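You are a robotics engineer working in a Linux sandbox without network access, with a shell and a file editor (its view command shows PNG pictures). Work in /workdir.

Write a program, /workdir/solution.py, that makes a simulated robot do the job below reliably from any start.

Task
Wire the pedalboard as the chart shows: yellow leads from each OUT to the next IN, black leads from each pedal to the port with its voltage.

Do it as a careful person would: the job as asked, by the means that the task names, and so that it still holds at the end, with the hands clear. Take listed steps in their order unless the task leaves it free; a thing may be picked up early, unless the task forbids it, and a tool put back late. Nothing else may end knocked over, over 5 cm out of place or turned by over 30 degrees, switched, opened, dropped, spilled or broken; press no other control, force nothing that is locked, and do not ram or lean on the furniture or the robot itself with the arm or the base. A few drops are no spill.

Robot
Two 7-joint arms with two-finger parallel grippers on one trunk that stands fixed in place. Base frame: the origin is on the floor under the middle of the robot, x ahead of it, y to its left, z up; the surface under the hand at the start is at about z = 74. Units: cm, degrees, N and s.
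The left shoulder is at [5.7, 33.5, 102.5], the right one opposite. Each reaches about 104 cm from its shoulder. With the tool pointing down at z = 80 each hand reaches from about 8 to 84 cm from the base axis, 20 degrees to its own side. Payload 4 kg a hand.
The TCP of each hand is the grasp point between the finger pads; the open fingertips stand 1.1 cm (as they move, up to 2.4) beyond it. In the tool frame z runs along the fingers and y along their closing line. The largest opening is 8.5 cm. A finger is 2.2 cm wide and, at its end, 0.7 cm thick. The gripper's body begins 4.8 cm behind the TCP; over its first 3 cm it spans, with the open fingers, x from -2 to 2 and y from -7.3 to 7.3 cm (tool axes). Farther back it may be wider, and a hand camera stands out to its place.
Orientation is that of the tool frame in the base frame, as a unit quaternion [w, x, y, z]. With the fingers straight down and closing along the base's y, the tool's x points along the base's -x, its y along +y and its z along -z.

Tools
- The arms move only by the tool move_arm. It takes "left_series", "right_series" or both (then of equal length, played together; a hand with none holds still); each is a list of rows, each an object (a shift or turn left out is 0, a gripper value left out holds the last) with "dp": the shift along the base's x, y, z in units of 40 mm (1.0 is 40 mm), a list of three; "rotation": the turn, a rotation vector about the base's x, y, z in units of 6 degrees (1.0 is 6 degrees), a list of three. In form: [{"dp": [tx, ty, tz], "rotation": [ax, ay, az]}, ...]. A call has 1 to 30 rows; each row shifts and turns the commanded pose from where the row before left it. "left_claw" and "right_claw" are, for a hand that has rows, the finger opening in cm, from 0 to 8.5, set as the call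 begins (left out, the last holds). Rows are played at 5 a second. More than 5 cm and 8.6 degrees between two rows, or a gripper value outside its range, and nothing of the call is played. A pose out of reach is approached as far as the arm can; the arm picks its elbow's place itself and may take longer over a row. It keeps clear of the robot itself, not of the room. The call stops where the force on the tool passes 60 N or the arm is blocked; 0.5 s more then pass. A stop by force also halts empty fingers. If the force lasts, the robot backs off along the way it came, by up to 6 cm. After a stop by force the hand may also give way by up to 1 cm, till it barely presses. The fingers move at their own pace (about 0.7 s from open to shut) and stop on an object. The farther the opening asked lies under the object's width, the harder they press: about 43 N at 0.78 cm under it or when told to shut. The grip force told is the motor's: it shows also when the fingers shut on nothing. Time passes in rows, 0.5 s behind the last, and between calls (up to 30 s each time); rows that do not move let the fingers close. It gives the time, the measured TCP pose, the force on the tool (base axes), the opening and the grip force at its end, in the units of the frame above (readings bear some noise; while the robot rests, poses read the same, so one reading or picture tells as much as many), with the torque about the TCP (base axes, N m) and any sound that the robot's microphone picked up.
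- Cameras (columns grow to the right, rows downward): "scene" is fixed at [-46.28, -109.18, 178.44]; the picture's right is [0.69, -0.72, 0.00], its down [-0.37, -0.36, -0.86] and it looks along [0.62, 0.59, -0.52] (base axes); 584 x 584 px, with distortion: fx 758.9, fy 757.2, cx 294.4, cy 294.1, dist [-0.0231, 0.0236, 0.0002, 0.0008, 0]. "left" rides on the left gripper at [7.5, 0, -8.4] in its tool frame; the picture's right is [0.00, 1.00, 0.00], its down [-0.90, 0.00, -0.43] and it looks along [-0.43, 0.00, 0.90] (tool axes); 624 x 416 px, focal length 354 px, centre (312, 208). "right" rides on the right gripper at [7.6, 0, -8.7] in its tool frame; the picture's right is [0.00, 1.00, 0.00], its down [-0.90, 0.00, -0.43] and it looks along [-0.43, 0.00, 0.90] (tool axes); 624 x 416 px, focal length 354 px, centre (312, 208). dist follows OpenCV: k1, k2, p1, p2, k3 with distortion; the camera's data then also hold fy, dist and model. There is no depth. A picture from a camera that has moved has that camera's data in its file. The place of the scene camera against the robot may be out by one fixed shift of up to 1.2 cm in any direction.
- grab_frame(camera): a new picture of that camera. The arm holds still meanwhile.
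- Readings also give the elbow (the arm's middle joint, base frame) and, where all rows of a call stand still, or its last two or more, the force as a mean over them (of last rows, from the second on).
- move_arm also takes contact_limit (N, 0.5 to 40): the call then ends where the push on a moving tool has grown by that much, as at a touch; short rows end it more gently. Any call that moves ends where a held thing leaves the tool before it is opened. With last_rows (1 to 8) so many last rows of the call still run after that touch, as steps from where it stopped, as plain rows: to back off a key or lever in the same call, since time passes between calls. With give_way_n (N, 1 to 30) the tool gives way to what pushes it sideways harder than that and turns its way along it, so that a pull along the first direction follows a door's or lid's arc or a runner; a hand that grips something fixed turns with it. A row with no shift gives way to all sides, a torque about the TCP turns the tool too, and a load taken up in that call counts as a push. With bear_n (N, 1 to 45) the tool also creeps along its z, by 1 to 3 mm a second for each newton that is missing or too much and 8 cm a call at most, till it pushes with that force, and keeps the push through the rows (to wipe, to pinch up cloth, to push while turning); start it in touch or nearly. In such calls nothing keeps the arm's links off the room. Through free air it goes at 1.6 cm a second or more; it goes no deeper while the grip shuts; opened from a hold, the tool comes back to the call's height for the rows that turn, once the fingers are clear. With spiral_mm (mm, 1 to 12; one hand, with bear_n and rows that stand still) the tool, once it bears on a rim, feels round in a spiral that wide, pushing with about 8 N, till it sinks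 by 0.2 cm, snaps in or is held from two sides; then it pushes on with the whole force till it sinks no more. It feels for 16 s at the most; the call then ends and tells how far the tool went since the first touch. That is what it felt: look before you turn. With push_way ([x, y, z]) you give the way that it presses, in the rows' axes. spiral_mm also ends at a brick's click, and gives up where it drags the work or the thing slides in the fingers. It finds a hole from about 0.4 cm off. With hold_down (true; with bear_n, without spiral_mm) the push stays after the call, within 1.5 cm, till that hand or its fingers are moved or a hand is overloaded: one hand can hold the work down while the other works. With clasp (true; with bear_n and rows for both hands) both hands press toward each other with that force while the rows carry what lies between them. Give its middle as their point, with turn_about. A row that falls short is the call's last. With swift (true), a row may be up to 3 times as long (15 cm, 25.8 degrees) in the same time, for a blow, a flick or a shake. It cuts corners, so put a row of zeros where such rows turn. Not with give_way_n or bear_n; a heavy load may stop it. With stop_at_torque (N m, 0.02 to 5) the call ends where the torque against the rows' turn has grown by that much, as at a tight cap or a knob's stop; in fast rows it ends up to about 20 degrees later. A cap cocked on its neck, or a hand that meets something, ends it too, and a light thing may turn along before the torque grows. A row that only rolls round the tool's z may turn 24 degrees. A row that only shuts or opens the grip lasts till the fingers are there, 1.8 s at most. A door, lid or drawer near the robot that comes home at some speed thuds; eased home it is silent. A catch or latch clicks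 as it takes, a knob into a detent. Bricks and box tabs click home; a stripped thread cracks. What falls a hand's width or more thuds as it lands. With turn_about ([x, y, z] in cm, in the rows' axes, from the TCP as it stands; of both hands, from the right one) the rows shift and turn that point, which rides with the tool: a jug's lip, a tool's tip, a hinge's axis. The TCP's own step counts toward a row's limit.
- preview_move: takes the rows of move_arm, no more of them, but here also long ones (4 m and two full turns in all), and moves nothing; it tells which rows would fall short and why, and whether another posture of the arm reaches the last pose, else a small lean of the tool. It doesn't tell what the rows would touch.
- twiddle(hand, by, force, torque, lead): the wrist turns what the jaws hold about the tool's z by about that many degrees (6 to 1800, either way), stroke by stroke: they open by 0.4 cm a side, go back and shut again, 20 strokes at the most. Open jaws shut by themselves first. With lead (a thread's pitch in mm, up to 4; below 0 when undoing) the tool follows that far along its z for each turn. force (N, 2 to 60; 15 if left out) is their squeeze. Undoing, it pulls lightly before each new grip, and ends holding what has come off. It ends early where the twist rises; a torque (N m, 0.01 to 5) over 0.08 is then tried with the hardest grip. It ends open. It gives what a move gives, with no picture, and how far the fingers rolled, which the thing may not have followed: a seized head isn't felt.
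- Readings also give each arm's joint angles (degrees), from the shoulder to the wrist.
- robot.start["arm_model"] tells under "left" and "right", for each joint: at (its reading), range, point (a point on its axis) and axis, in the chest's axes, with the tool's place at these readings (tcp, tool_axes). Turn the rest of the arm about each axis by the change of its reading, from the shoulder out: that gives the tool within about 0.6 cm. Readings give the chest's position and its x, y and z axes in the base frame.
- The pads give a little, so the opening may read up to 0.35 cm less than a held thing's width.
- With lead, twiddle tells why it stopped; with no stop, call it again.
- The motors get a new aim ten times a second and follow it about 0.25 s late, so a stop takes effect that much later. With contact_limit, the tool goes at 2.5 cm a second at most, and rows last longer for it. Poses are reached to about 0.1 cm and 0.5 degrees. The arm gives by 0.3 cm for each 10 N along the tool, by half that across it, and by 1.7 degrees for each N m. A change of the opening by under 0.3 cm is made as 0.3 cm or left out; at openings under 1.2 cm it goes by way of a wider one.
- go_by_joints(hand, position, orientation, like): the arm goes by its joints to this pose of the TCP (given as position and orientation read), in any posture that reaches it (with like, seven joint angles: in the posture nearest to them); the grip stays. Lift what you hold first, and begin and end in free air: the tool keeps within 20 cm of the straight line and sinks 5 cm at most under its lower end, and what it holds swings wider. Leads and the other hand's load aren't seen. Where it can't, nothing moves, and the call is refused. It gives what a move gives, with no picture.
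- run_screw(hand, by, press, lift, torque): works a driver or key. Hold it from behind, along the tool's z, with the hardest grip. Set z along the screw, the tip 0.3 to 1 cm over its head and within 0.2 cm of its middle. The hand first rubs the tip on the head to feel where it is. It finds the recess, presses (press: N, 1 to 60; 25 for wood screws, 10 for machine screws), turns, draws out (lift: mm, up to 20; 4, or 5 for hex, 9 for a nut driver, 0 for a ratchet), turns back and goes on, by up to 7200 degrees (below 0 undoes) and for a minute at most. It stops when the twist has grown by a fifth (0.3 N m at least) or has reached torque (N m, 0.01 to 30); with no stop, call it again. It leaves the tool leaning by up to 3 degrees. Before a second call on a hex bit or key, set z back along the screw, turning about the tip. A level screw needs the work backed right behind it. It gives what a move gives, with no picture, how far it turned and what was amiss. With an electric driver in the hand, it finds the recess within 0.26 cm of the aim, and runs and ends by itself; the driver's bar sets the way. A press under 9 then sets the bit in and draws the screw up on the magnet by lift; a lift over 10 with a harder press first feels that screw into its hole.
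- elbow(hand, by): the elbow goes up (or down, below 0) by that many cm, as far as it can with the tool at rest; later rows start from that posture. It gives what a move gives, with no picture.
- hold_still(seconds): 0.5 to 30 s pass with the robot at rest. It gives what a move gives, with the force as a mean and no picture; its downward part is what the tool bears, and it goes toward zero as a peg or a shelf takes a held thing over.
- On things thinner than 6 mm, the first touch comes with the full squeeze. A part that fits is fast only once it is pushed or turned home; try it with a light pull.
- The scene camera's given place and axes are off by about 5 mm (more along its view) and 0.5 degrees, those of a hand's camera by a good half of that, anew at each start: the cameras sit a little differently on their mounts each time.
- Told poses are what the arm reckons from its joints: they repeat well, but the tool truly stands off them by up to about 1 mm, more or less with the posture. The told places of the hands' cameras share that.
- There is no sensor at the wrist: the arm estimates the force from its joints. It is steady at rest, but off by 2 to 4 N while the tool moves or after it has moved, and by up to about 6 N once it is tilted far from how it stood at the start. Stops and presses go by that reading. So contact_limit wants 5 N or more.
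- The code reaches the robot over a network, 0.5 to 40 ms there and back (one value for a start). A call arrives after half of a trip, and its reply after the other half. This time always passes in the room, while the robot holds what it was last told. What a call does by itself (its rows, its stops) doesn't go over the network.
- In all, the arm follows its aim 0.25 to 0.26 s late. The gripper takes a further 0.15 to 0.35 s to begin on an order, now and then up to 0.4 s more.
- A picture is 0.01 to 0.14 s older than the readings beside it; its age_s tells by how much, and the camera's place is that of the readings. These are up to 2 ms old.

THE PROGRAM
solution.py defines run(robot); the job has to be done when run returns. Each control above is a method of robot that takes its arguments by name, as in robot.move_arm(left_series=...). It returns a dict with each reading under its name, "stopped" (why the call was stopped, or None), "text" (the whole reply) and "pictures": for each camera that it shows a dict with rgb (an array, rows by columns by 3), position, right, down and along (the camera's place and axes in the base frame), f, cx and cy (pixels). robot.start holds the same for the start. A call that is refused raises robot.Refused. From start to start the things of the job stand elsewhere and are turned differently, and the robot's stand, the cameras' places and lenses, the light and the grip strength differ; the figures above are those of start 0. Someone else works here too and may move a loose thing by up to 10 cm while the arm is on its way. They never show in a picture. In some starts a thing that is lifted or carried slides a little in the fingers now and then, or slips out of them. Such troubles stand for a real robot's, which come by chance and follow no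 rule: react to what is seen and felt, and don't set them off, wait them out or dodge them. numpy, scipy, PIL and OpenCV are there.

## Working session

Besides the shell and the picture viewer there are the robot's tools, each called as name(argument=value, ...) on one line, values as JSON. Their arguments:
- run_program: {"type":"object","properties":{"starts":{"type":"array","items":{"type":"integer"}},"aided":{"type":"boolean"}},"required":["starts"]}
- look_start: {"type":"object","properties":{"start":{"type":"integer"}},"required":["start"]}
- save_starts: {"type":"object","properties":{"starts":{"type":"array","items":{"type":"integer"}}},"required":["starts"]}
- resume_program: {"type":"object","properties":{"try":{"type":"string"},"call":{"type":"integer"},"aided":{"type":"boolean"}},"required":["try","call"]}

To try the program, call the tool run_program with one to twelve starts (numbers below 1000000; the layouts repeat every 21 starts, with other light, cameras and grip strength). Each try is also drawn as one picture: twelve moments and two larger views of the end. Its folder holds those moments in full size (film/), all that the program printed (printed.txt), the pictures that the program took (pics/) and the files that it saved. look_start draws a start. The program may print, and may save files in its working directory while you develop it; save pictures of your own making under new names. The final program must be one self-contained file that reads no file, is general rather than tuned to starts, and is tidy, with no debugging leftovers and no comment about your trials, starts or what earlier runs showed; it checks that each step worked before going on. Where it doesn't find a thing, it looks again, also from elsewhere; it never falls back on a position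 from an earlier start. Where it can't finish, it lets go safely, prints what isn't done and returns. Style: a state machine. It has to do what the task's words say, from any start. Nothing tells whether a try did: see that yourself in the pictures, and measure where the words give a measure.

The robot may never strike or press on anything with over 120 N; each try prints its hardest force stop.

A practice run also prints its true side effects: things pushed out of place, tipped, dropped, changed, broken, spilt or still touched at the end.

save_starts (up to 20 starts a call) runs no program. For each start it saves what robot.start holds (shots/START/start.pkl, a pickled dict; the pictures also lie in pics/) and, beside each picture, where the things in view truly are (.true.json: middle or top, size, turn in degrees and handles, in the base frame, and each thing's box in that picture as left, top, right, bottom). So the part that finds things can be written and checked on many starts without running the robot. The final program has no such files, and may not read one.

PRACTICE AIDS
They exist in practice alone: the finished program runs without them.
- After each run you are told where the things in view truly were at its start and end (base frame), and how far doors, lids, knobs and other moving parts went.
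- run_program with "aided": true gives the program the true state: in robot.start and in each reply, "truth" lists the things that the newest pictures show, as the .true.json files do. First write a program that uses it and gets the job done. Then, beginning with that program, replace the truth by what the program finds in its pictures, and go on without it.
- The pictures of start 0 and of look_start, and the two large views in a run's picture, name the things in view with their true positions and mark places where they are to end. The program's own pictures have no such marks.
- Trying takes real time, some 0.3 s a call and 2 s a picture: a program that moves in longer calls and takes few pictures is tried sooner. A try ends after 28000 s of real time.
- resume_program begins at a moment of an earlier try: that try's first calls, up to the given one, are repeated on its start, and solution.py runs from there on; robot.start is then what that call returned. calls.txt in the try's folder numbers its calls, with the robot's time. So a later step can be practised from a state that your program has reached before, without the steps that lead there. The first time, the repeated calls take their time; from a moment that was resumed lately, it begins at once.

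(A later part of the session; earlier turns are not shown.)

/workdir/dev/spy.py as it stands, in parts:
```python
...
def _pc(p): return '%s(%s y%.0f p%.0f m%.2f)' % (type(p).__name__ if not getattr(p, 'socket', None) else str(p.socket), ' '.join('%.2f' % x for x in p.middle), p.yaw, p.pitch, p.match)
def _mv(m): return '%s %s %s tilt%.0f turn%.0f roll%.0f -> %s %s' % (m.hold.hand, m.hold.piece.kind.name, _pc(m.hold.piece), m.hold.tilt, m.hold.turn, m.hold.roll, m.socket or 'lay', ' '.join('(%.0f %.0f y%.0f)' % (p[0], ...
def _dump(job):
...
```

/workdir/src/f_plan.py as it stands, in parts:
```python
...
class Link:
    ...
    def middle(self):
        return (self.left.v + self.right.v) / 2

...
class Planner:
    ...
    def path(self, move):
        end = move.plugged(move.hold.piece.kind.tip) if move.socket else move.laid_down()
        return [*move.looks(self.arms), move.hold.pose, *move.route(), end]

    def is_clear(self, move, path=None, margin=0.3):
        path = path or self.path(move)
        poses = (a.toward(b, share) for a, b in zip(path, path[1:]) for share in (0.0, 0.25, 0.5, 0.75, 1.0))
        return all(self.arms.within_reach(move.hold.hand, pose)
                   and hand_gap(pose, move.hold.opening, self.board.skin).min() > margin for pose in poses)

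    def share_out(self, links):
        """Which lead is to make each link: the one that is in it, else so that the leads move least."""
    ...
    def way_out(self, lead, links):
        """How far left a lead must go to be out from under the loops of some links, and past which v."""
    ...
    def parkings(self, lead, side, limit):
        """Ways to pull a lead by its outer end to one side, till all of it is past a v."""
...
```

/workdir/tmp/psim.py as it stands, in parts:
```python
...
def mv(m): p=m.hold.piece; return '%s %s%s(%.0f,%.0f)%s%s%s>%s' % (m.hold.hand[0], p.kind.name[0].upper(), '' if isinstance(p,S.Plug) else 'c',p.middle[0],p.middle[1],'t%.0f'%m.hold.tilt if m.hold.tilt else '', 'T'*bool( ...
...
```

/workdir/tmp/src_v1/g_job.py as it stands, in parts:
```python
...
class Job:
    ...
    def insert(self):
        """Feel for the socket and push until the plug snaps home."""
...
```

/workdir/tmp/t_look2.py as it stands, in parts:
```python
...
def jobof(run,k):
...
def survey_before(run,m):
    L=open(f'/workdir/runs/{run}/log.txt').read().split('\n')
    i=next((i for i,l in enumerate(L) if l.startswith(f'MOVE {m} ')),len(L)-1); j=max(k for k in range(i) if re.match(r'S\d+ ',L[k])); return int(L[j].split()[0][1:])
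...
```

```bash
cd /workdir; python3 tmp/lg.py 020_start69 21 | cut -c1-260 | head -60; python3 tmp/sv.py 020_start69:3,4,13,14,15,16,17,18,21,22
```

```text
MOVE 21 left yellow Piece(-5.33 39.69 0.27 y-72 p0 m1.00) tilt12 turn0 roll0 -> lay (-15 28 y-92) (-15 -20 y-92)
#449 t=882.1 l[-12.86 40.32 15.34] [-72 12 0] op1.48 F[2 0 -1] r[-72.15 -41.83 36.32] [-45 5 0] op8.53 F[0 0 2]
#450 pic 129 left LOOK
#451 t=884.0 l[-5.86 41.37 9.56] [-72 12 0] op1.48 F[0 -1 -1] r[-72.4 -42. 36.3] [-45 5 0] op8.53 F[0 1 1]
#452 pic 130 left LOOK
   seen Piece(-5.37 39.65 0.27 y-74 p0 m0.99)
#453 t=886.8 l[-5.58 40.25 4.23] [-74 12 0] op1.48 F[0 -1 -1] {cl: 14.0}
#454 t=889.4 l[-5.56 40.23 2.61] [-74 12 0] op1.48 F[2 -2 2] {cl: 6.0} STOP stopped in row 11 (left hand): touch
#455 t=890.1 l[-5.53 40.28 2.7 ] [-74 12 0] op1.48 F[2 -2 -1]
#456 t=891.4 l[-5.53 40.28 2.7 ] [-74 12 0] op0.40 F[2 -2 -1]
#457 t=919.4 l[-14.73 -19.17 9. ] [-92 12 0] op0.40 F[0 -3 0] {cl: 14.0}
#458 t=921.9 l[-14.75 -19.17 3.9 ] [-92 12 0] op0.40 F[2 -2 -1] {cl: 14.0}
#459 t=923.0 l[-14.76 -19.16 3.89] [-92 12 0] op1.40 F[2 -2 -1]
#460 t=926.5 l[-16.2 -19.21 10.92] [-92 12 0] op1.40 F[1 0 0] {cl: 14.0}  ['heard: thud, thud']
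#461 t=930.0 l[-25.03 30.75 40.98] [0 8 0] op1.40 F[2 0 -2] r[-29.99 -15.43 40.94] [0 12 0] op8.53 F[-2 1 0]
#462 pic 131 left SURVEY
#463 pic 132 right SURVEY
#464 t=933.2 l[-25.02 39.53 41.04] [0 8 0] op1.40 F[2 -1 0] r[-30.03 -6.45 41.05] [0 12 0] op8.53 F[-2 0 0]
#465 pic 133 left SURVEY
#466 pic 134 right SURVEY
#467 t=939.1 l[-24.95 18.59 41.03] [0 8 0] op1.40 F[2 -2 0] r[-36.03 -27.35 41.01] [0 17 0] op8.53 F[-1 2 1]
#468 pic 135 left SURVEY
#469 pic 136 right SURVEY
S21 edges [-21.   69.  -50.8] ok=False
#470 t=947.2 l[-3.57 37.26 18.68] [0 12 0] op1.40 F[1 -1 -2] r[-72.28 -41.91 36.24] [-45 5 0] op8.53 F[0 1 0]
#471 pic 137 left INSPECT
   plugged {} 10
#472 t=948.0 l[-3.41 34.23 18.68] [0 12 0] op1.40 F[2 -1 0] r[-72.24 -41.93 36.42] [-45 5 0] op8.53 F[-1 2 1]
#473 pic 138 left INSPECT
   plugged {} 10
#474 t=949.2 l[-3.53 28.39 18.81] [0 12 0] op1.40 F[1 -1 -2] r[-72.31 -41.98 36.27] [-45 5 0] op8.53 F[-3 1 2]
#475 pic 139 left INSPECT
   plugged {} 10
#476 t=950.1 l[-3.51 25.32 18.7 ] [0 12 0] op1.40 F[1 0 -2] r[-72.28 -41.95 36.28] [-45 5 0] op8.53 F[-3 0 2]
#477 pic 140 left INSPECT
   plugged {} 10
#478 t=950.9 l[-3.54 22.17 18.79] [0 12 0] op1.40 F[1 -1 0] r[-72.27 -41.91 36.34] [-44 5 0] op8.53 F[-2 0 0]
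#479 pic 141 left INSPECT
   plugged {} 10
#480 t=951.9 l[-3.44 15.39 18.68] [0 12 0] op1.40 F[1 -1 -1] r[-72.32 -41.93 36.34] [-45 5 0] op8.53 F[0 0 1]
#481 pic 142 left INSPECT
   plugged {} 10
#482 t=952.7 l[-3.51 11.59 18.73] [0 12 0] op1.40 F[2 0 0] r[-72.31 -41.94 36.32] [-45 5 0] op8.53 F[-1 0 0]
#483 pic 143 left INSPECT
   plugged {} 10
#484 t=953.5 l[-3.51 7.93 18.65] [0 12 0] op1.40 F[2 -1 -2] r[-72.24 -41.95 36.31] [-45 5 0] op8.53 F[-2 0 1]
#485 pic 144 left INSPECT
   plugged {} 10
#486 t=954.5 l[-3.54 0.82 18.8 ] [0 12 0] op1.40 F[2 -1 -1] r[-72.35 -41.95 36.3 ] [-45 5 0] op8.53 F[-1 -1 0]
#487 pic 145 left INSPECT
   plugged {} 10
#488 t=955.4 l[-3.45 -2.13 18.77] [0 12 0] op1.40 F[0 -1 0] r[-72.22 -41.98 36.29] [-45 5 0] op8.53 F[-3 0 0]
#489 pic 146 left INSPECT
   plugged {} 10
#490 t=956.4 l[-3.5 -5.29 18.66] [0 12 0] op1.40 F[2 -2 -2] r[-72.29 -41.91 36.28] [-45 6 0] op8.53 F[0 0 1]
#491 pic 147 left INSPECT
   plugged {} 10
#492 t=957.4 l[-3.52 -12.65 18.66] [0 12 0] op1.40 F[2 -1 -2] r[-72.32 -41.91 36.27] [-45 5 0] op8.53 F[0 0 1]
#493 pic 148 left INSPECT
   plugged {} 10
```

View /workdir/tmp/v.png

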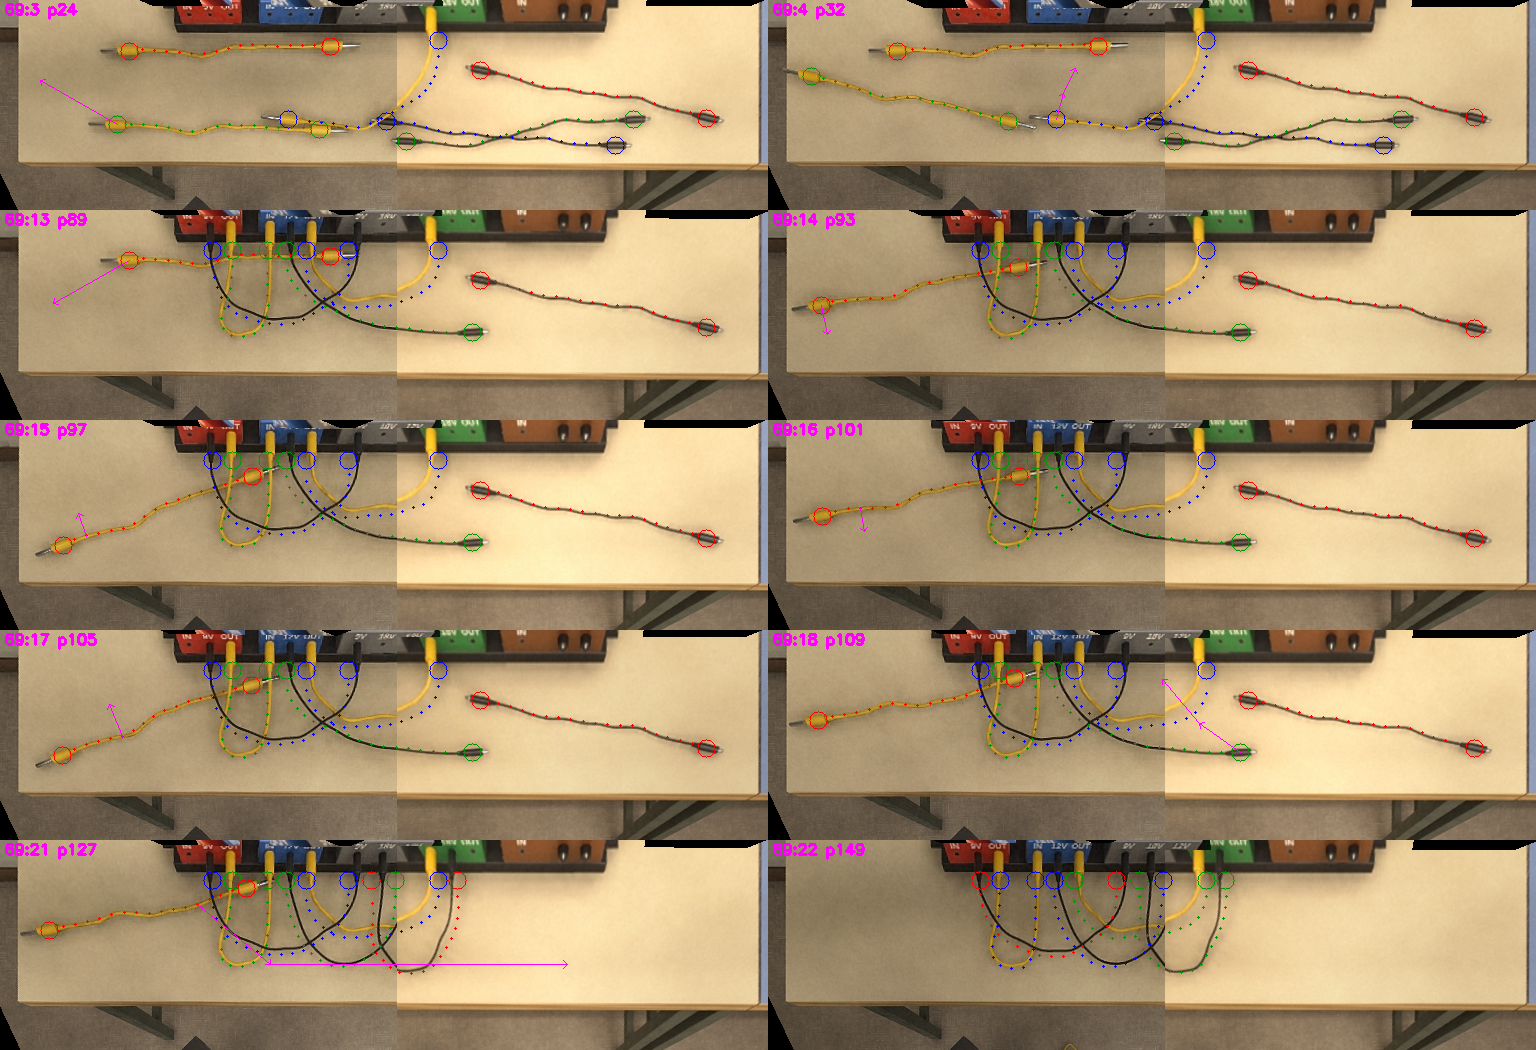

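```bash
cd /workdir; cat tmp/rdbg.py; python3 tmp/rdbg.py 020_start69 2 | cut -c1-220 | head -50; ls runs/020_start69/film; grep -n "REFUSED\|preview" runs/020_start69/log.txt | head -20 | cut -c1-200
```

```text
"""rdbg.py run move: options of the first open link in a real survey"""
import sys; sys.path.insert(0,'/workdir/tmp')
from t_look2 import *
from psim import mv
run=sys.argv[1]
for m in sys.argv[2:]:
    job=jobof(run,survey_before(run,int(m)))
    P=job.planner; links=job.open_links; sh=P.share_out(links)
    for l in links: print(l, l in sh and ([S.np.round(p.middle[:2],1) for p in sh[l].plugs], P.way_out(sh[l],links[:links.index(l)])))
    link=links[0]; lead=sh[link]; plug,socket,side=P.next_plug(lead,link); print(plug.middle,socket,side,'mire',P.mire(lead,plug.middle))
    for name,o in (('seat',P.seatings(lead,plug,socket,side)),('stage',P.stagings(lead,plug,socket,side)),('clear',P.clearings(lead,plug)),('drag',P.drags(lead,plug))):
        o=sorted(o,key=lambda x:x[0]); print(name,len(o),[('%.1f'%c,mv(m),P.is_clear(m)) for c,m in o[:4]])
    print([mv(m) for m in S.itertools.islice(job.proposals(),6)])
yellow lead between blue OUT and green IN ([array([-11.5,  14.7]), array([-11.1,  47.2])], (0.0, None))
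yellow lead between red OUT and blue IN ([array([-15.2,  52.8]), array([-16.1,  20.2])], (0.0, None))
black lead between red 9V and grey 9V ([array([-18.4, -27.6]), array([-14.6,   9.5])], (0.0, None))
black lead between blue 12V and grey 12V ([array([-14.3, -30.6]), array([-17.8,   6.1])], (0.0, None))
black lead between grey 18V and green 18V ([array([-14. , -42.4]), array([-6.4, -5.9])], (0.0, None))
yellow lead between green OUT and brown IN ([array([-3.3, 50.9]), array([-2.6, 18.4])], (np.float64(-59.06898953846627), np.float64(-3.6536932588167215)))
[-11.46  14.75   0.7 ] green IN -1.0 mire 0.0
seat 64 [('0.0', 'l Y(-11,15)t12>greIN', True), ('0.3', 'l Y(-11,15)t12>greIN', True), ('0.3', 'l Y(-11,15)t12>greIN', True), ('0.6', 'l Y(-11,15)t12>greIN', True)]
stage 224 [('10.2', 'l Y(-11,15)>(-9,12)', True), ('10.9', 'l Y(-11,15)t12>(-9,12)', True), ('10.9', 'l Y(-11,15)t-12>(-9,12)', True), ('11.2', 'l Y(-11,15)T>(-9,12)', True)]
clear 0 []
drag 224 [('20.2', 'l Y(-11,47)>(-9,50)', True), ('20.9', 'l Y(-11,47)t12>(-9,50)', True), ('20.9', 'l Y(-11,47)t-12>(-9,50)', True), ('21.2', 'l Y(-11,47)T>(-9,50)', True)]
['l Y(-11,15)t12>greIN', 'l Y(-11,15)t12>greIN', 'l Y(-11,15)t12>greIN', 'l Y(-11,15)t12>greIN', 'l Y(-11,15)t12>greIN', 'l Y(-11,15)t12>greIN']
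00_0s.png
01_47s.png
02_73s.png
03_127s.png
04_174s.png
05_243s.png
06_306s.png
07_432s.png
08_535s.png
09_740s.png
10_873s.png
11_981s.png
```

View /workdir/runs/020_start69/film.png

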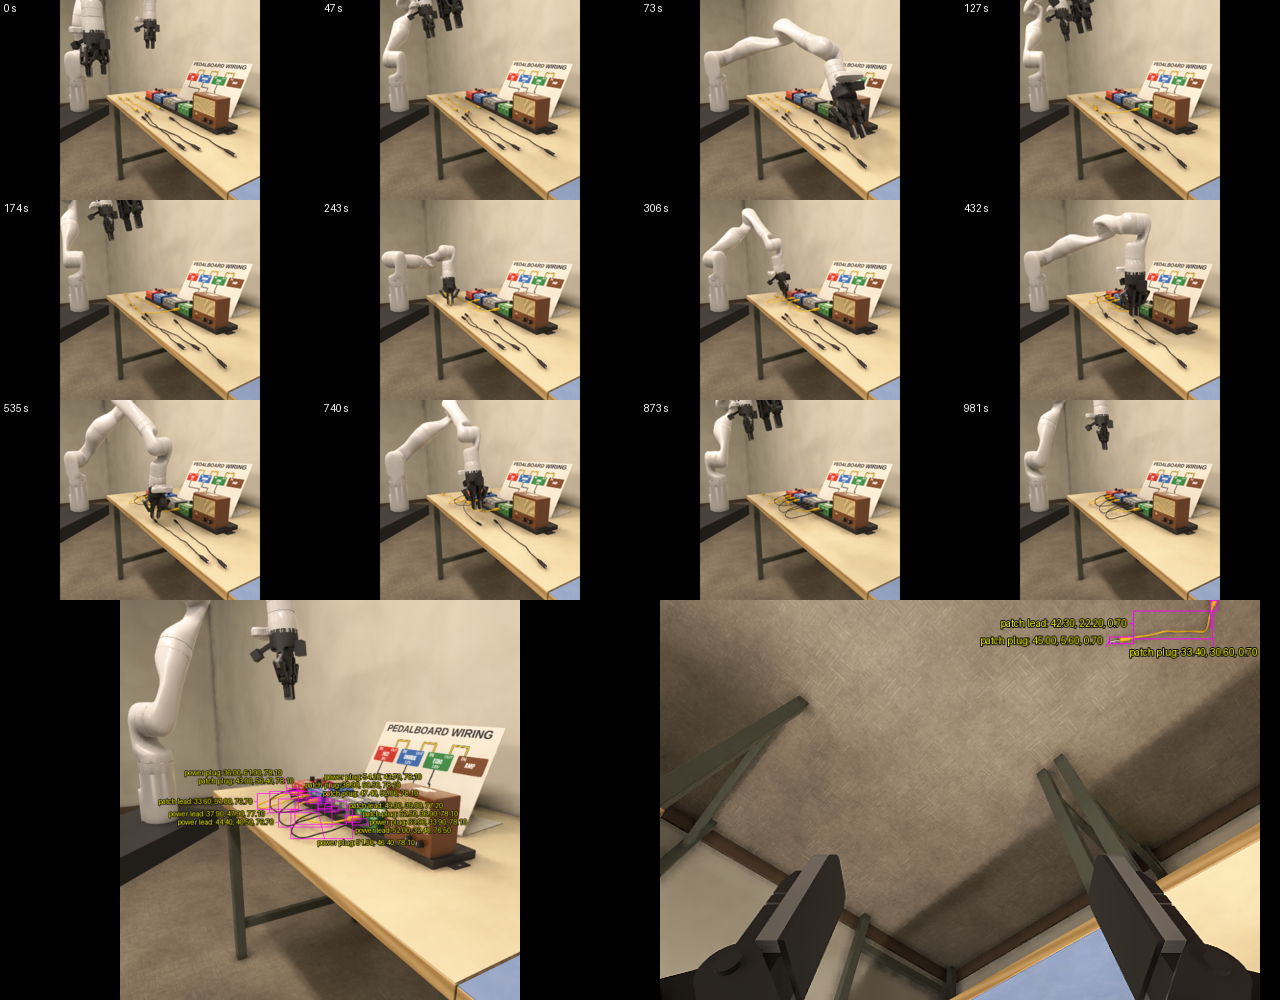

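```bash
cd /workdir; cat > tmp/rpark.py <<'EOF'
"""rpark.py run move: parking options in a real survey"""
import sys; sys.path.insert(0,'/workdir/tmp')
from t_look2 import *
from psim import mv
run=sys.argv[1]
for m in sys.argv[2:]:
    job=jobof(run,survey_before(run,int(m)))
    P=job.planner; links=job.open_links; sh=P.share_out(links); print('move',m)
    for l in links:
        if l in sh and not sh[l].sockets:
            shift,limit=P.way_out(sh[l],links[:links.index(l)])
            if shift:
                o=sorted(P.parkings(sh[l],np.sign(shift),limit),key=lambda x:x[0])
                print(' ',l,[S.np.round(p.middle[:2],1) for p in sh[l].plugs],'%.0f %.0f'%(shift,limit),[('%.1f'%c,mv(m),P.is_clear(m)) for c,m in o[:5]])
EOF
python3 tmp/rpark.py 020_start69 1 2 3 7 13 14 15 16 17 21; python3 tmp/psim.py -v 6
```

```text
move 1
  black lead between grey 18V and green 18V [array([-6.1, -1.7]), array([ -6.9, -38.9])] -1 -1 [('15.8', 'l B(-7,-39)t-44T>(-14,-42)', True), ('20.7', 'l Bc(-6,-32)t24>(-12,-34)', False), ('21.7', 'l Bc(-6,-32)t-24T>(-12,-34)', False), ('21.9', 'l Bc(-7,-34)t-34T>(-13,-36)', False), ('22.4', 'l B(-7,-39)t-34T>(-14,-39)', True)]
  yellow lead between green OUT and brown IN [array([-2.5, 18.3]), array([-3.3, 50.8])] -59 -4 [('193.0', 'l Yc(-3,45)>(-8,40)', True), ('194.0', 'l Yc(-3,45)T>(-8,40)', True), ('194.0', 'l Yc(-3,47)>(-8,42)', True), ('194.5', 'l Yc(-3,45)t12>(-8,40)', True), ('194.9', 'l Yc(-3,43)t24>(-8,38)', True)]
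move 2
  yellow lead between green OUT and brown IN [array([-3.3, 50.9]), array([-2.6, 18.4])] -59 -4 [('196.0', 'l Y(-3,51)>(-8,46)', True), ('196.4', 'l Yc(-3,44)>(-8,41)', True), ('197.0', 'l Y(-3,51)T>(-8,46)', True), ('197.4', 'l Yc(-3,44)T>(-8,41)', True), ('197.4', 'l Yc(-3,46)>(-8,43)', True)]
move 3
  yellow lead between green OUT and brown IN [array([-2.5, 18.2]), array([-3.2, 50.8])] -59 -4 [('192.4', 'l Yc(-3,45)>(-10,40)', True), ('193.4', 'l Yc(-3,45)T>(-10,40)', True), ('193.4', 'l Yc(-3,47)>(-10,42)', True), ('193.8', 'l Yc(-3,45)t12>(-10,40)', True), ('194.3', 'l Yc(-3,43)t24>(-10,38)', True)]
move 7
  yellow lead between green OUT and brown IN [array([-2.5, 18.2]), array([-3.3, 50.7])] -59 -4 [('220.9', 'l Yc(-3,45)>(-8,42)', True), ('221.9', 'l Yc(-3,45)T>(-8,42)', True), ('221.9', 'l Yc(-3,47)>(-8,44)', True), ('222.4', 'l Yc(-3,45)t12>(-8,42)', True), ('222.8', 'l Yc(-3,43)t24>(-8,40)', True)]
move 13
  yellow lead between green OUT and brown IN [array([-2.5, 18.2]), array([-3.2, 50.7])] 13 27 [('50.4', 'l Y(-3,51)>(-10,63)', True), ('51.1', 'l Y(-3,51)t12>(-10,63)', True), ('51.1', 'l Y(-3,51)t-12>(-10,63)', True), ('51.4', 'l Y(-3,51)T>(-10,63)', True), ('51.8', 'l Y(-3,51)t-24>(-10,63)', True)]
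move 14
  yellow lead between green OUT and brown IN [array([-4.3, 31.2]), array([-10.4,  63. ])] 0 27 [('50.5', 'l Y(-10,63)>(-14,62)', True), ('51.2', 'l Y(-10,63)t12>(-14,62)', True), ('51.2', 'l Y(-10,63)t-12>(-14,62)', True), ('51.5', 'l Y(-10,63)T>(-14,62)', True), ('52.0', 'l Y(-10,63)t24>(-14,62)', True)]
move 15
  yellow lead between green OUT and brown IN [array([-4.2, 30.9]), array([-15.3,  61.4])] 0 27 [('51.1', 'l Y(-15,61)>(-10,63)', True), ('51.2', 'l Y(-15,61)T>(-10,63)', True), ('51.8', 'l Y(-15,61)t12>(-10,63)', True), ('51.8', 'l Y(-15,61)t-12>(-10,63)', True), ('51.9', 'l Y(-15,61)t12T>(-10,63)', True)]
move 16
  yellow lead between green OUT and brown IN [array([-10.5,  62.9]), array([-4., 31.])] 0 27 [('53.5', 'l Y(-11,63)>(-15,62)', True), ('54.2', 'l Y(-11,63)t12>(-15,62)', True), ('54.2', 'l Y(-11,63)t-12>(-15,62)', True), ('54.3', 'l Y(-11,63)T>(-15,62)', True), ('54.9', 'l Y(-11,63)t24>(-15,62)', True)]
move 17
  yellow lead between green OUT and brown IN [array([-4. , 31.1]), array([-15.3,  61.4])] 0 27 [('52.0', 'l Y(-15,61)T>(-10,63)', True), ('52.0', 'l Y(-15,61)>(-10,63)', True), ('52.7', 'l Y(-15,61)t12T>(-10,63)', True), ('52.7', 'l Y(-15,61)t-12T>(-10,63)', True), ('52.8', 'l Y(-15,61)t12>(-10,63)', True)]
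move 21
6 23 open 0 cable 4 l B(-7,-50)t-44T>(-14,-53) | l Y(-11,3)t12>greIN | l Y(-13,14)t12>bluOUT | l Y(-16,9)t12>bluIN | l Y(-15,42)t12>redOUT | l B(-15,-2)t12>red9V | l B(-14,-4)t12>gre9V | l B(-18,-5)t12>blu12V | l Y(-3,40)>(-12,52) | l Y(-12,52)>(-8,53) | l Y(-8,53)>(-16,50) | l Y(-16,50)T>(-8,53) | l Y(-8,53)>(-8,49) | l Yc(-7,42)>(-13,45) | l Yc(-14,47)>(-8,44) | l Y(-9,49)>(-16,52) | l B(-14,-16)t12>gre12V | l B(-6,-16)t12>gre18V | l B(-14,-29)t12>gre18V | l Yc(-8,28)>(-14,2) | l Y(-14,-7)t20>broIN | l Yc(-15,-8)>(-12,-14) | l Y(-13,-6)t20>greOUT
```

```bash
cd /workdir; python3 tmp/lg.py 020_start62 14-16 | cut -c1-200 | grep -v SURVEY | head -50;  python3 tmp/lg.py 020_start62 29-30 | cut -c1-200 | grep -v SURVEY | head -40
```

```text
MOVE 14 right black Plug(-8.57 -53.26 0.55 y-100 p0 m0.76) tilt0 turn0 roll0 -> lay (-16 -56 y-110) (-16 -56 y-110)
#291 t=574.4 l[-28.69 52.71 36. ] [0 5 0] op1.89 F[0 -1 -1] r[-15.34 -52.03 15.47] [-100 0 0] op1.97 F[0 2 1]
#292 pic 86 right LOOK
#293 t=576.3 l[-28.58 52.73 36. ] [0 5 0] op1.89 F[1 0 -2] r[-8.9 -53.1 9.63] [-100 0 0] op1.97 F[1 -1 0]
#294 pic 87 right LOOK
   seen Plug(-8.48 -53.15 0.55 y-99 p0 m0.78)
#295 t=580.1 r[-8.31 -52.93 4.01] [-99 0 0] op1.97 F[-1 -1 2] {cl: 14.0}
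#296 t=581.9 r[-8.27 -52.95 3.43] [-99 0 0] op1.97 F[0 0 2] {cl: 6.0} STOP stopped in row 7 (right hand): touch
GRASP -> LET_GO cpu 0.0 SETBACK
#297 t=585.4 r[-9.89 -52.94 10.38] [-99 0 0] op1.97 F[1 -1 -1] {cl: 14.0}
#298 t=588.8 l[-24.97 20.48 40.95] [0 8 0] op1.89 F[1 0 -1] r[-24.94 -25.58 41.11] [0 8 0] op1.97 F[0 -1 0]
S14 edges [-20.8  59.3 -60.5] ok=True
      yellow Plug(-7.19 -56.17 0.70 y-89 p0 m0.98) Plug(-7.15 -23.47 0.70 y89 p0 m0.97)
      black Plug(-8.55 -53.29 0.55 y-100 p0 m0.80) Plug(-2.47 -16.62 0.55 y81 p0 m0.88)
MOVE 15 right black Piece(-7.59 -48.99 0.17 y-100 p0 m1.00) tilt0 turn0 roll0 -> lay (-13 -50 y-108) (-13 -50 y-108)
#302 t=595.1 l[-28.7 52.71 35.98] [0 5 0] op1.89 F[0 0 -2] r[-14.37 -47.77 15.48] [-100 0 0] op1.35 F[0 0 1]
#303 pic 90 right LOOK
#304 t=596.1 l[-28.63 52.82 36.04] [0 5 0] op1.89 F[-1 1 -2] r[-7.84 -48.77 9.43] [-100 0 0] op1.35 F[-1 0 2]
#305 pic 91 right LOOK
   seen Piece(-7.78 -48.91 0.18 y-105 p0 m0.85)
#306 t=598.9 r[-7.79 -48.78 4.03] [-104 0 0] op1.35 F[1 1 2] {cl: 14.0}
#307 t=601.2 r[-7.71 -48.8 2.89] [-104 0 0] op1.35 F[0 0 3] {cl: 6.0} STOP stopped in row 9 (right hand): touch
GRASP -> LET_GO cpu 0.0 SETBACK
#308 t=604.6 r[-9.28 -48.79 9.91] [-105 0 0] op1.35 F[0 0 -1] {cl: 14.0}
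#309 t=608.2 l[-25.01 20.5 40.98] [0 8 0] op1.89 F[0 1 0] r[-24.91 -25.56 40.9 ] [0 8 0] op1.35 F[-1 -1 0]
S15 edges [-20.8  59.3 -60.5] ok=True
      yellow Plug(-7.09 -23.37 0.70 y90 p0 m0.98) Plug(-7.06 -56.11 0.70 y-89 p0 m0.98)
      black Plug(-8.53 -53.24 0.55 y-99 p0 m0.77) Plug(-2.45 -16.56 0.55 y81 p0 m0.89)
MOVE 16 right black Plug(-8.53 -53.24 0.55 y-99 p0 m0.77) tilt12 turn0 roll0 -> lay (-12 -56 y-103) (-12 -56 y-103)
#313 t=614.6 l[-28.61 52.77 36.05] [0 5 0] op1.89 F[1 2 0] r[-15.07 -49.33 15.39] [-99 12 0] op1.97 F[1 0 2]
#314 pic 94 right LOOK
#315 t=616.0 l[-28.61 52.77 36.06] [0 5 0] op1.89 F[1 0 -1] r[-8.4 -51.71 9.58] [-99 12 0] op1.97 F[-1 1 2]
#316 pic 95 right LOOK
   seen Plug(-8.66 -53.16 0.55 y-104 p0 m0.81)
#317 t=618.9 r[-8.57 -52.52 4.23] [-104 12 0] op1.97 F[-1 -1 3] {cl: 14.0}
#318 t=621.1 r[-8.41 -52.52 3.21] [-104 12 0] op1.97 F[-2 -1 4] {cl: 6.0} STOP stopped in row 8 (right hand): touch
GRASP -> LET_GO cpu 0.0 SETBACK
#319 t=624.5 r[-10.01 -52.59 10.16] [-104 12 0] op1.97 F[0 -2 1] {cl: 14.0}
#320 t=627.9 l[-24.97 20.41 41.02] [0 8 0] op1.89 F[0 0 -1] r[-25.14 -25.45 41.01] [0 8 0] op1.97 F[0 -1 1]
S16 edges [-20.8  59.3 -60.5] ok=True
      yellow Plug(-7.12 -56.06 0.70 y-88 p0 m0.98) Plug(-7.15 -23.39 0.70 y89 p0 m0.97)
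      black Plug(-8.52 -53.33 0.55 y-95 p0 m0.79) Plug(-2.51 -16.61 0.55 y81 p0 m0.89)
MOVE 29 right black Plug(-9.22 -53.50 0.55 y-114 p0 m0.81) tilt0 turn180 roll0 -> lay (-16 -56 y-110) (-16 -56 y-110)
#465 t=890.7 l[-28.65 52.71 36.02] [0 5 0] op1.89 F[0 0 -2] r[-15.55 -50.53 15.32] [66 0 0] op1.97 F[0 0 1]
#466 pic 146 right LOOK
#467 t=891.8 l[-28.69 52.74 36.04] [0 5 0] op1.89 F[0 -1 -2] r[-9.32 -53.32 9.56] [66 0 0] op1.97 F[0 0 1]
#468 pic 147 right LOOK
   seen Plug(-9.37 -53.34 0.55 y-115 p0 m0.82)
#469 t=894.9 r[-9.37 -53.14 4.06] [65 0 0] op1.97 F[-1 -2 2] {cl: 14.0}
#470 t=896.9 r[-9.22 -53.18 3.19] [65 0 0] op1.97 F[0 0 4] {cl: 6.0} STOP stopped in row 8 (right hand): touch
GRASP -> LET_GO cpu 0.0 SETBACK
#471 t=900.3 r[-10.79 -53.22 10.24] [65 0 0] op1.97 F[1 0 0] {cl: 14.0}
#472 t=902.9 l[-24.99 20.52 41.03] [0 8 0] op1.89 F[1 -1 2] r[-25.07 -25.49 40.99] [0 8 -1] op1.97 F[-1 0 2]
S29 edges [-20.8  59.3 -60.5] ok=True
      yellow Plug(-7.23 -55.97 0.70 y-93 p0 m0.98) Plug(-7.00 -23.26 0.70 y91 p0 m0.98)
      black Plug(-9.18 -53.47 0.55 y-113 p0 m0.83) Plug(-2.75 -17.20 0.55 y84 p0 m0.89)
#475 t=907.0 go_b r[-25.03 -25.48 40.98] [0 8 0] op1.97 F[-1 -2 1]
MOVE 30 right black Plug(-9.18 -53.47 0.55 y-113 p0 m0.83) tilt-34 turn180 roll0 -> lay (-16 -56 y-110) (-16 -56 y-110)
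#477 t=909.7 l[-28.7 52.77 36.03] [0 5 0] op1.89 F[1 0 -1] r[-12.65 -43.98 13.94] [67 -34 0] op1.97 F[1 -1 3]
#478 pic 150 right LOOK
#479 t=910.8 l[-28.63 52.73 36.03] [0 5 0] op1.89 F[0 0 -1] r[-7.57 -49.24 8.68] [66 -34 0] op1.97 F[-2 -2 2]
#480 pic 151 right LOOK
   seen Plug(-9.43 -53.41 0.55 y-115 p0 m0.83)
#481 t=913.8 r[-8.84 -52.03 4.24] [65 -34 0] op1.97 F[0 0 3] {cl: 14.0}
#482 t=916.5 r[-8.76 -52.03 2.66] [64 -34 0] op1.97 F[-1 -1 8] {cl: 6.0}
#483 t=917.3 r[-8.77 -52.01 2.84] [65 -34 0] op1.97 F[1 0 3]
#484 t=918.6 r[-8.77 -52.01 2.83] [65 -34 0] op1.11 F[1 0 3]
#485 t=924.6 r[-15.86 -54.65 8.76] [70 -34 0] op1.11 F[2 -2 3] {cl: 14.0}
#486 t=927.1 r[-15.86 -54.6 3.62] [70 -34 0] op1.11 F[-1 -1 5] {cl: 14.0}
#487 t=928.3 r[-15.8 -54.68 3.68] [70 -34 0] op1.97 F[0 -2 4]
#488 t=931.7 r[-17.3 -54.67 10.67] [70 -34 0] op1.97 F[-1 -1 2] {cl: 14.0}
#489 t=934.7 l[-25. 20.47 40.97] [0 8 0] op1.89 F[1 0 -1] r[-25.05 -25.44 41.08] [0 8 0] op1.97 F[-2 -1 0]
S30 edges [-20.8  59.3 -60.5] ok=True
      yellow Plug(-6.44 -56.11 0.70 y-94 p0 m0.98) Plug(-6.44 -23.42 0.70 y92 p0 m0.97)
      black Plug(-3.15 -21.72 0.55 y76 p0 m0.88) Plug(-16.29 -56.35 0.55 y-117 p0 m0.91)
#492 t=939.1 go_b r[-25.04 -25.46 41.09] [0 8 0] op1.97 F[-1 -1 1]
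```

```bash
cd /workdir; python3 tmp/lg.py 020_start58 16-17 | cut -c1-200 | grep -v SURVEY | head -40;  python3 tmp/lg.py 020_start58 31 | cut -c1-260 | grep -v SURVEY | head -40; cat tmp/mm.py
```

```text
MOVE 16 left black Plug(-10.19 7.81 0.55 y74 p0 m0.91) tilt20 turn0 roll0 -> red 9V (-18 18 y90) (-18 19 y90) (-3 26 y0) (-3 26 y0)
#314 t=627.1 l[-18.09 5.42 15.05] [74 20 0] op1.96 F[2 -1 2] r[-28.78 -37.06 35.98] [0 5 0] op1.92 F[-1 1 0]
#315 pic 88 left LOOK
#316 t=628.4 l[-10.88 5.31 9.39] [74 20 0] op1.96 F[0 -1 -1] r[-28.82 -37.06 35.98] [0 5 0] op1.92 F[-1 1 0]
#317 pic 89 left LOOK
   seen Plug(-10.20 7.83 0.55 y74 p0 m0.92)
#318 t=631.3 l[-10.48 6.93 4.32] [74 20 0] op1.96 F[3 -2 2] {cl: 14.0}
#319 t=633.6 l[-10.38 6.91 3.19] [74 20 0] op1.96 F[2 -1 3] {cl: 6.0} STOP stopped in row 9 (left hand): touch
GRASP -> LET_GO cpu 0.0 SETBACK
#320 t=637.0 l[-11.98 6.94 10.15] [74 20 0] op1.96 F[0 2 2] {cl: 14.0}
#321 t=639.9 l[-25.02 18.57 40.99] [0 8 0] op1.96 F[2 -1 0] r[-25.03 -27.42 41. ] [0 8 0] op1.92 F[-3 0 -1]
S16 edges [-20.8  57.2 -62.2] ok=True
      yellow Plug(-11.25 -22.15 0.70 y86 p0 m0.96) Plug(-11.45 -54.76 0.70 y-87 p0 m0.98)
      black Plug(-14.69 -55.16 0.55 y-99 p0 m0.93) Plug(-11.75 -18.51 0.55 y81 p0 m0.91)
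      black Plug(-10.40 -28.48 0.55 y-109 p0 m0.85) Plug(-10.22 7.85 0.55 y74 p0 m0.90)
      black Plug(-6.77 -15.65 0.55 y73 p0 m0.85) Plug(-8.39 -51.42 0.55 y-104 p0 m0.92)
MOVE 17 left black Plug(-10.22 7.85 0.55 y74 p0 m0.90) tilt12 turn0 roll0 -> red 9V (-18 18 y90) (-18 19 y90) (-3 26 y0) (-3 26 y0)
#325 t=644.8 l[-17.66 7.07 15.32] [74 12 0] op1.96 F[0 0 1] r[-28.75 -37.06 36.04] [0 5 0] op1.92 F[-1 0 0]
#326 pic 92 left LOOK
#327 t=646.0 l[-10.82 6.06 9.51] [74 12 0] op1.96 F[0 0 1] r[-28.88 -37.07 35.99] [0 5 0] op1.92 F[-1 1 0]
#328 pic 93 left LOOK
   seen Plug(-10.22 7.82 0.55 y73 p0 m0.90)
#329 t=649.0 l[-10.31 7.25 4.27] [73 12 0] op2.00 F[3 -1 3] {cl: 14.0}
#330 t=651.5 l[-10.32 7.23 3.15] [73 12 0] op1.96 F[0 2 3] {cl: 6.0} STOP stopped in row 10 (left hand): touch
GRASP -> LET_GO cpu 0.0 SETBACK
#331 t=654.9 l[-11.92 7.27 10.13] [73 12 0] op1.96 F[1 0 1] {cl: 14.0}
#332 t=657.6 l[-25.08 18.54 41.03] [0 8 0] op1.96 F[2 -1 2] r[-24.99 -27.44 40.97] [0 8 0] op1.92 F[-2 0 0]
S17 edges [-20.8  57.2 -62.2] ok=True
      yellow Plug(-11.25 -22.13 0.70 y86 p0 m0.96) Plug(-11.43 -54.74 0.70 y-87 p0 m0.98)
      black Plug(-14.67 -55.16 0.55 y-99 p0 m0.93) Plug(-11.74 -18.45 0.55 y81 p0 m0.90)
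      black Plug(-10.18 8.00 0.55 y74 p0 m0.97) Plug(-10.39 -28.46 0.55 y-109 p0 m0.84)
      black Plug(-8.37 -51.40 0.55 y-104 p0 m0.93) Plug(-6.78 -15.63 0.55 y73 p0 m0.84)
MOVE 31 right black Plug(-10.63 -3.97 0.55 y-83 p0 m0.94) tilt12 turn0 roll0 -> grey 9V (-10 -0 y-42) (-3 3 y0) (-3 3 y0)
#503 t=970.7 l[-28.94 51.12 36.08] [0 5 0] op1.88 F[1 -1 2] r[-17.97 -2.01 15.31] [-83 12 0] op1.96 F[-1 0 -1]
#504 pic 150 right LOOK
#505 t=972.0 l[-28.93 51.11 36.07] [0 5 0] op1.88 F[1 -1 2] r[-10.87 -2.26 9.57] [-83 12 0] op1.96 F[0 0 -1]
#506 pic 151 right LOOK
   seen Plug(-10.51 -3.84 0.55 y-84 p0 m0.88)
#507 t=975.0 r[-10.54 -3.19 4.22] [-84 12 0] op1.96 F[-1 2 -1] {cl: 14.0}
#508 t=977.7 r[-10.48 -3.22 2.58] [-84 12 0] op2.00 F[0 0 5] {cl: 6.0}
#509 t=978.4 r[-10.52 -3.2 2.72] [-84 12 0] op2.00 F[1 1 -1]
#510 t=983.9 r[-10.5 -3.23 2.77] [-84 12 0] op1.24 F[1 0 -1]
#511 t=988.4 r[-9.41 -1.49 8.34] [-45 13 -1] op1.20 F[1 -4 -2] {cl: 14.0} STOP stopped in row 10 (right hand): touch
#512 t=989.9 r[-11.11 -2.95 8.36] [-44 12 0] op1.16 F[-2 0 -2] {cl: 14.0}
CARRY -> LAY_DOWN cpu 0.0 SETBACK
#513 t=992.2 r[-11.03 -3.13 3.83] [-44 12 0] op1.20 F[1 -3 1] {cl: 14.0}
#514 t=993.4 r[-11.13 -3.01 3.75] [-44 12 0] op1.92 F[1 -1 1]
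#515 t=996.7 r[-12.12 -3.52 10.5 ] [-45 12 0] op1.96 F[8 -4 -6] {cl: 14.0}
#516 t=997.9 l[-28.04 43.72 37.25] [0 6 0] op1.88 F[0 -2 2] r[-11.42 -4.61 13.35] [-36 12 7] op2.32 F[23 11 -24]  STOP stopped in row 4 (right hand): the force on the tool passed its limit at 75 N (the readings are from after the stop)
S31 edges [-20.8  57.2 -62.2] ok=True
      yellow Plug(-11.19 -25.29 0.70 y93 p0 m0.97) Plug(-9.77 -57.84 0.70 y-88 p0 m0.98)
      black Plug(-10.63 -3.97 0.55 y-83 p0 m0.94) red 9V(-1.55 25.55 4.10 y0 p0 m1.00)
      black Plug(-15.79 -47.16 0.55 y-113 p0 m0.94) Plug(-11.21 -11.45 0.55 y91 p0 m0.94)
      black Plug(-14.67 -55.15 0.55 y-99 p0 m0.94) Plug(-11.64 -18.34 0.55 y83 p0 m0.85)
#517 t=1000.6 r[-11.78 -3.56 9.01] [-44 0 0] op2.48 F[2 -2 -2] {cl: 25.0}
#518 t=1002.7 r[-11.78 -3.61 9.04] [-44 0 0] op7.00 F[-1 2 0]
#519 t=1013.3 r[-14.83 0.71 28.08] [-44 0 0] op7.00 F[-1 1 -1] {cl: 14.0}
UNHOOK -> INSPECT cpu 0.0 SETBACK
#520 t=1016.6 l[-3.44 25.59 18.67] [0 11 0] op1.88 F[-1 -1 1] r[-28.78 -36.98 35.95] [0 5 0] op7.00 F[0 1 -1]
#521 pic 152 left INSPECT
   plugged {} 5
#522 t=1017.5 l[-3.48 22.42 18.78] [0 12 0] op1.88 F[1 0 1] r[-28.8 -37.01 35.95] [0 5 0] op7.00 F[-1 2 -1]
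#523 pic 153 left INSPECT
   plugged {} 5
#524 t=1018.8 l[-3.54 16.49 18.68] [0 12 0] op1.88 F[0 0 0] r[-28.89 -37.05 35.96] [-1 5 0] op7.00 F[0 1 -1]
#525 pic 154 left INSPECT
   plugged {} 5
#526 t=1020.0 l[-3.49 10.42 18.73] [0 12 0] op1.88 F[1 -1 1] r[-28.77 -37.01 35.99] [0 5 0] op7.00 F[-1 1 -1]
#527 pic 155 left INSPECT
   plugged {} 5
#528 t=1023.8 l[-28.88 51.16 36.15] [0 5 0] op1.88 F[2 0 2] r[-3.49 -11.23 18.75] [0 12 0] op7.00 F[-1 -1 1]
#529 pic 156 right INSPECT
import sys,pickle,cv2,numpy as np
# usage: mm.py cols scale run:idx,idx ...
cols=int(sys.argv[1]); sc=float(sys.argv[2]); ims=[]
for a in sys.argv[3:]:
    run,idx=a.split(':')
    for i in idx.split(','):
        d=pickle.load(open(f'runs/{run}/p{int(i):03d}.pkl','rb')); im=np.ascontiguousarray(d['rgb'][:,:,::-1])
        if d['cam']!='scene': im=cv2.rotate(im,cv2.ROTATE_180)
        else: im=cv2.resize(im[97:486],(624,416))
        im=cv2.resize(im,None,fx=sc,fy=sc,interpolation=cv2.INTER_CUBIC if sc>1 else cv2.INTER_AREA)
        cv2.putText(im,run.split('start')[-1]+':'+i+' '+d['cam'][0]+' '+str(d.get('tag','')),(5,18),0,.55,(255,0,255),2); ims.append(im)
while len(ims)%cols: ims.append(np.zeros_like(ims[0]))
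cv2.imwrite('tmp/v.png',np.vstack([np.hstack(ims[i:i+cols]) for i in range(0,len(ims),cols)]))
```

```bash
cd /workdir; python3 tmp/mm.py 3 0.8 020_start62:86,87,91 020_start58:88,89,151; cp tmp/v.png tmp/v2.png; python3 tmp/sv.py 020_start62:3,4,14 020_start58:10,12,13,14,16,29,31
```

```text
(no output)
```

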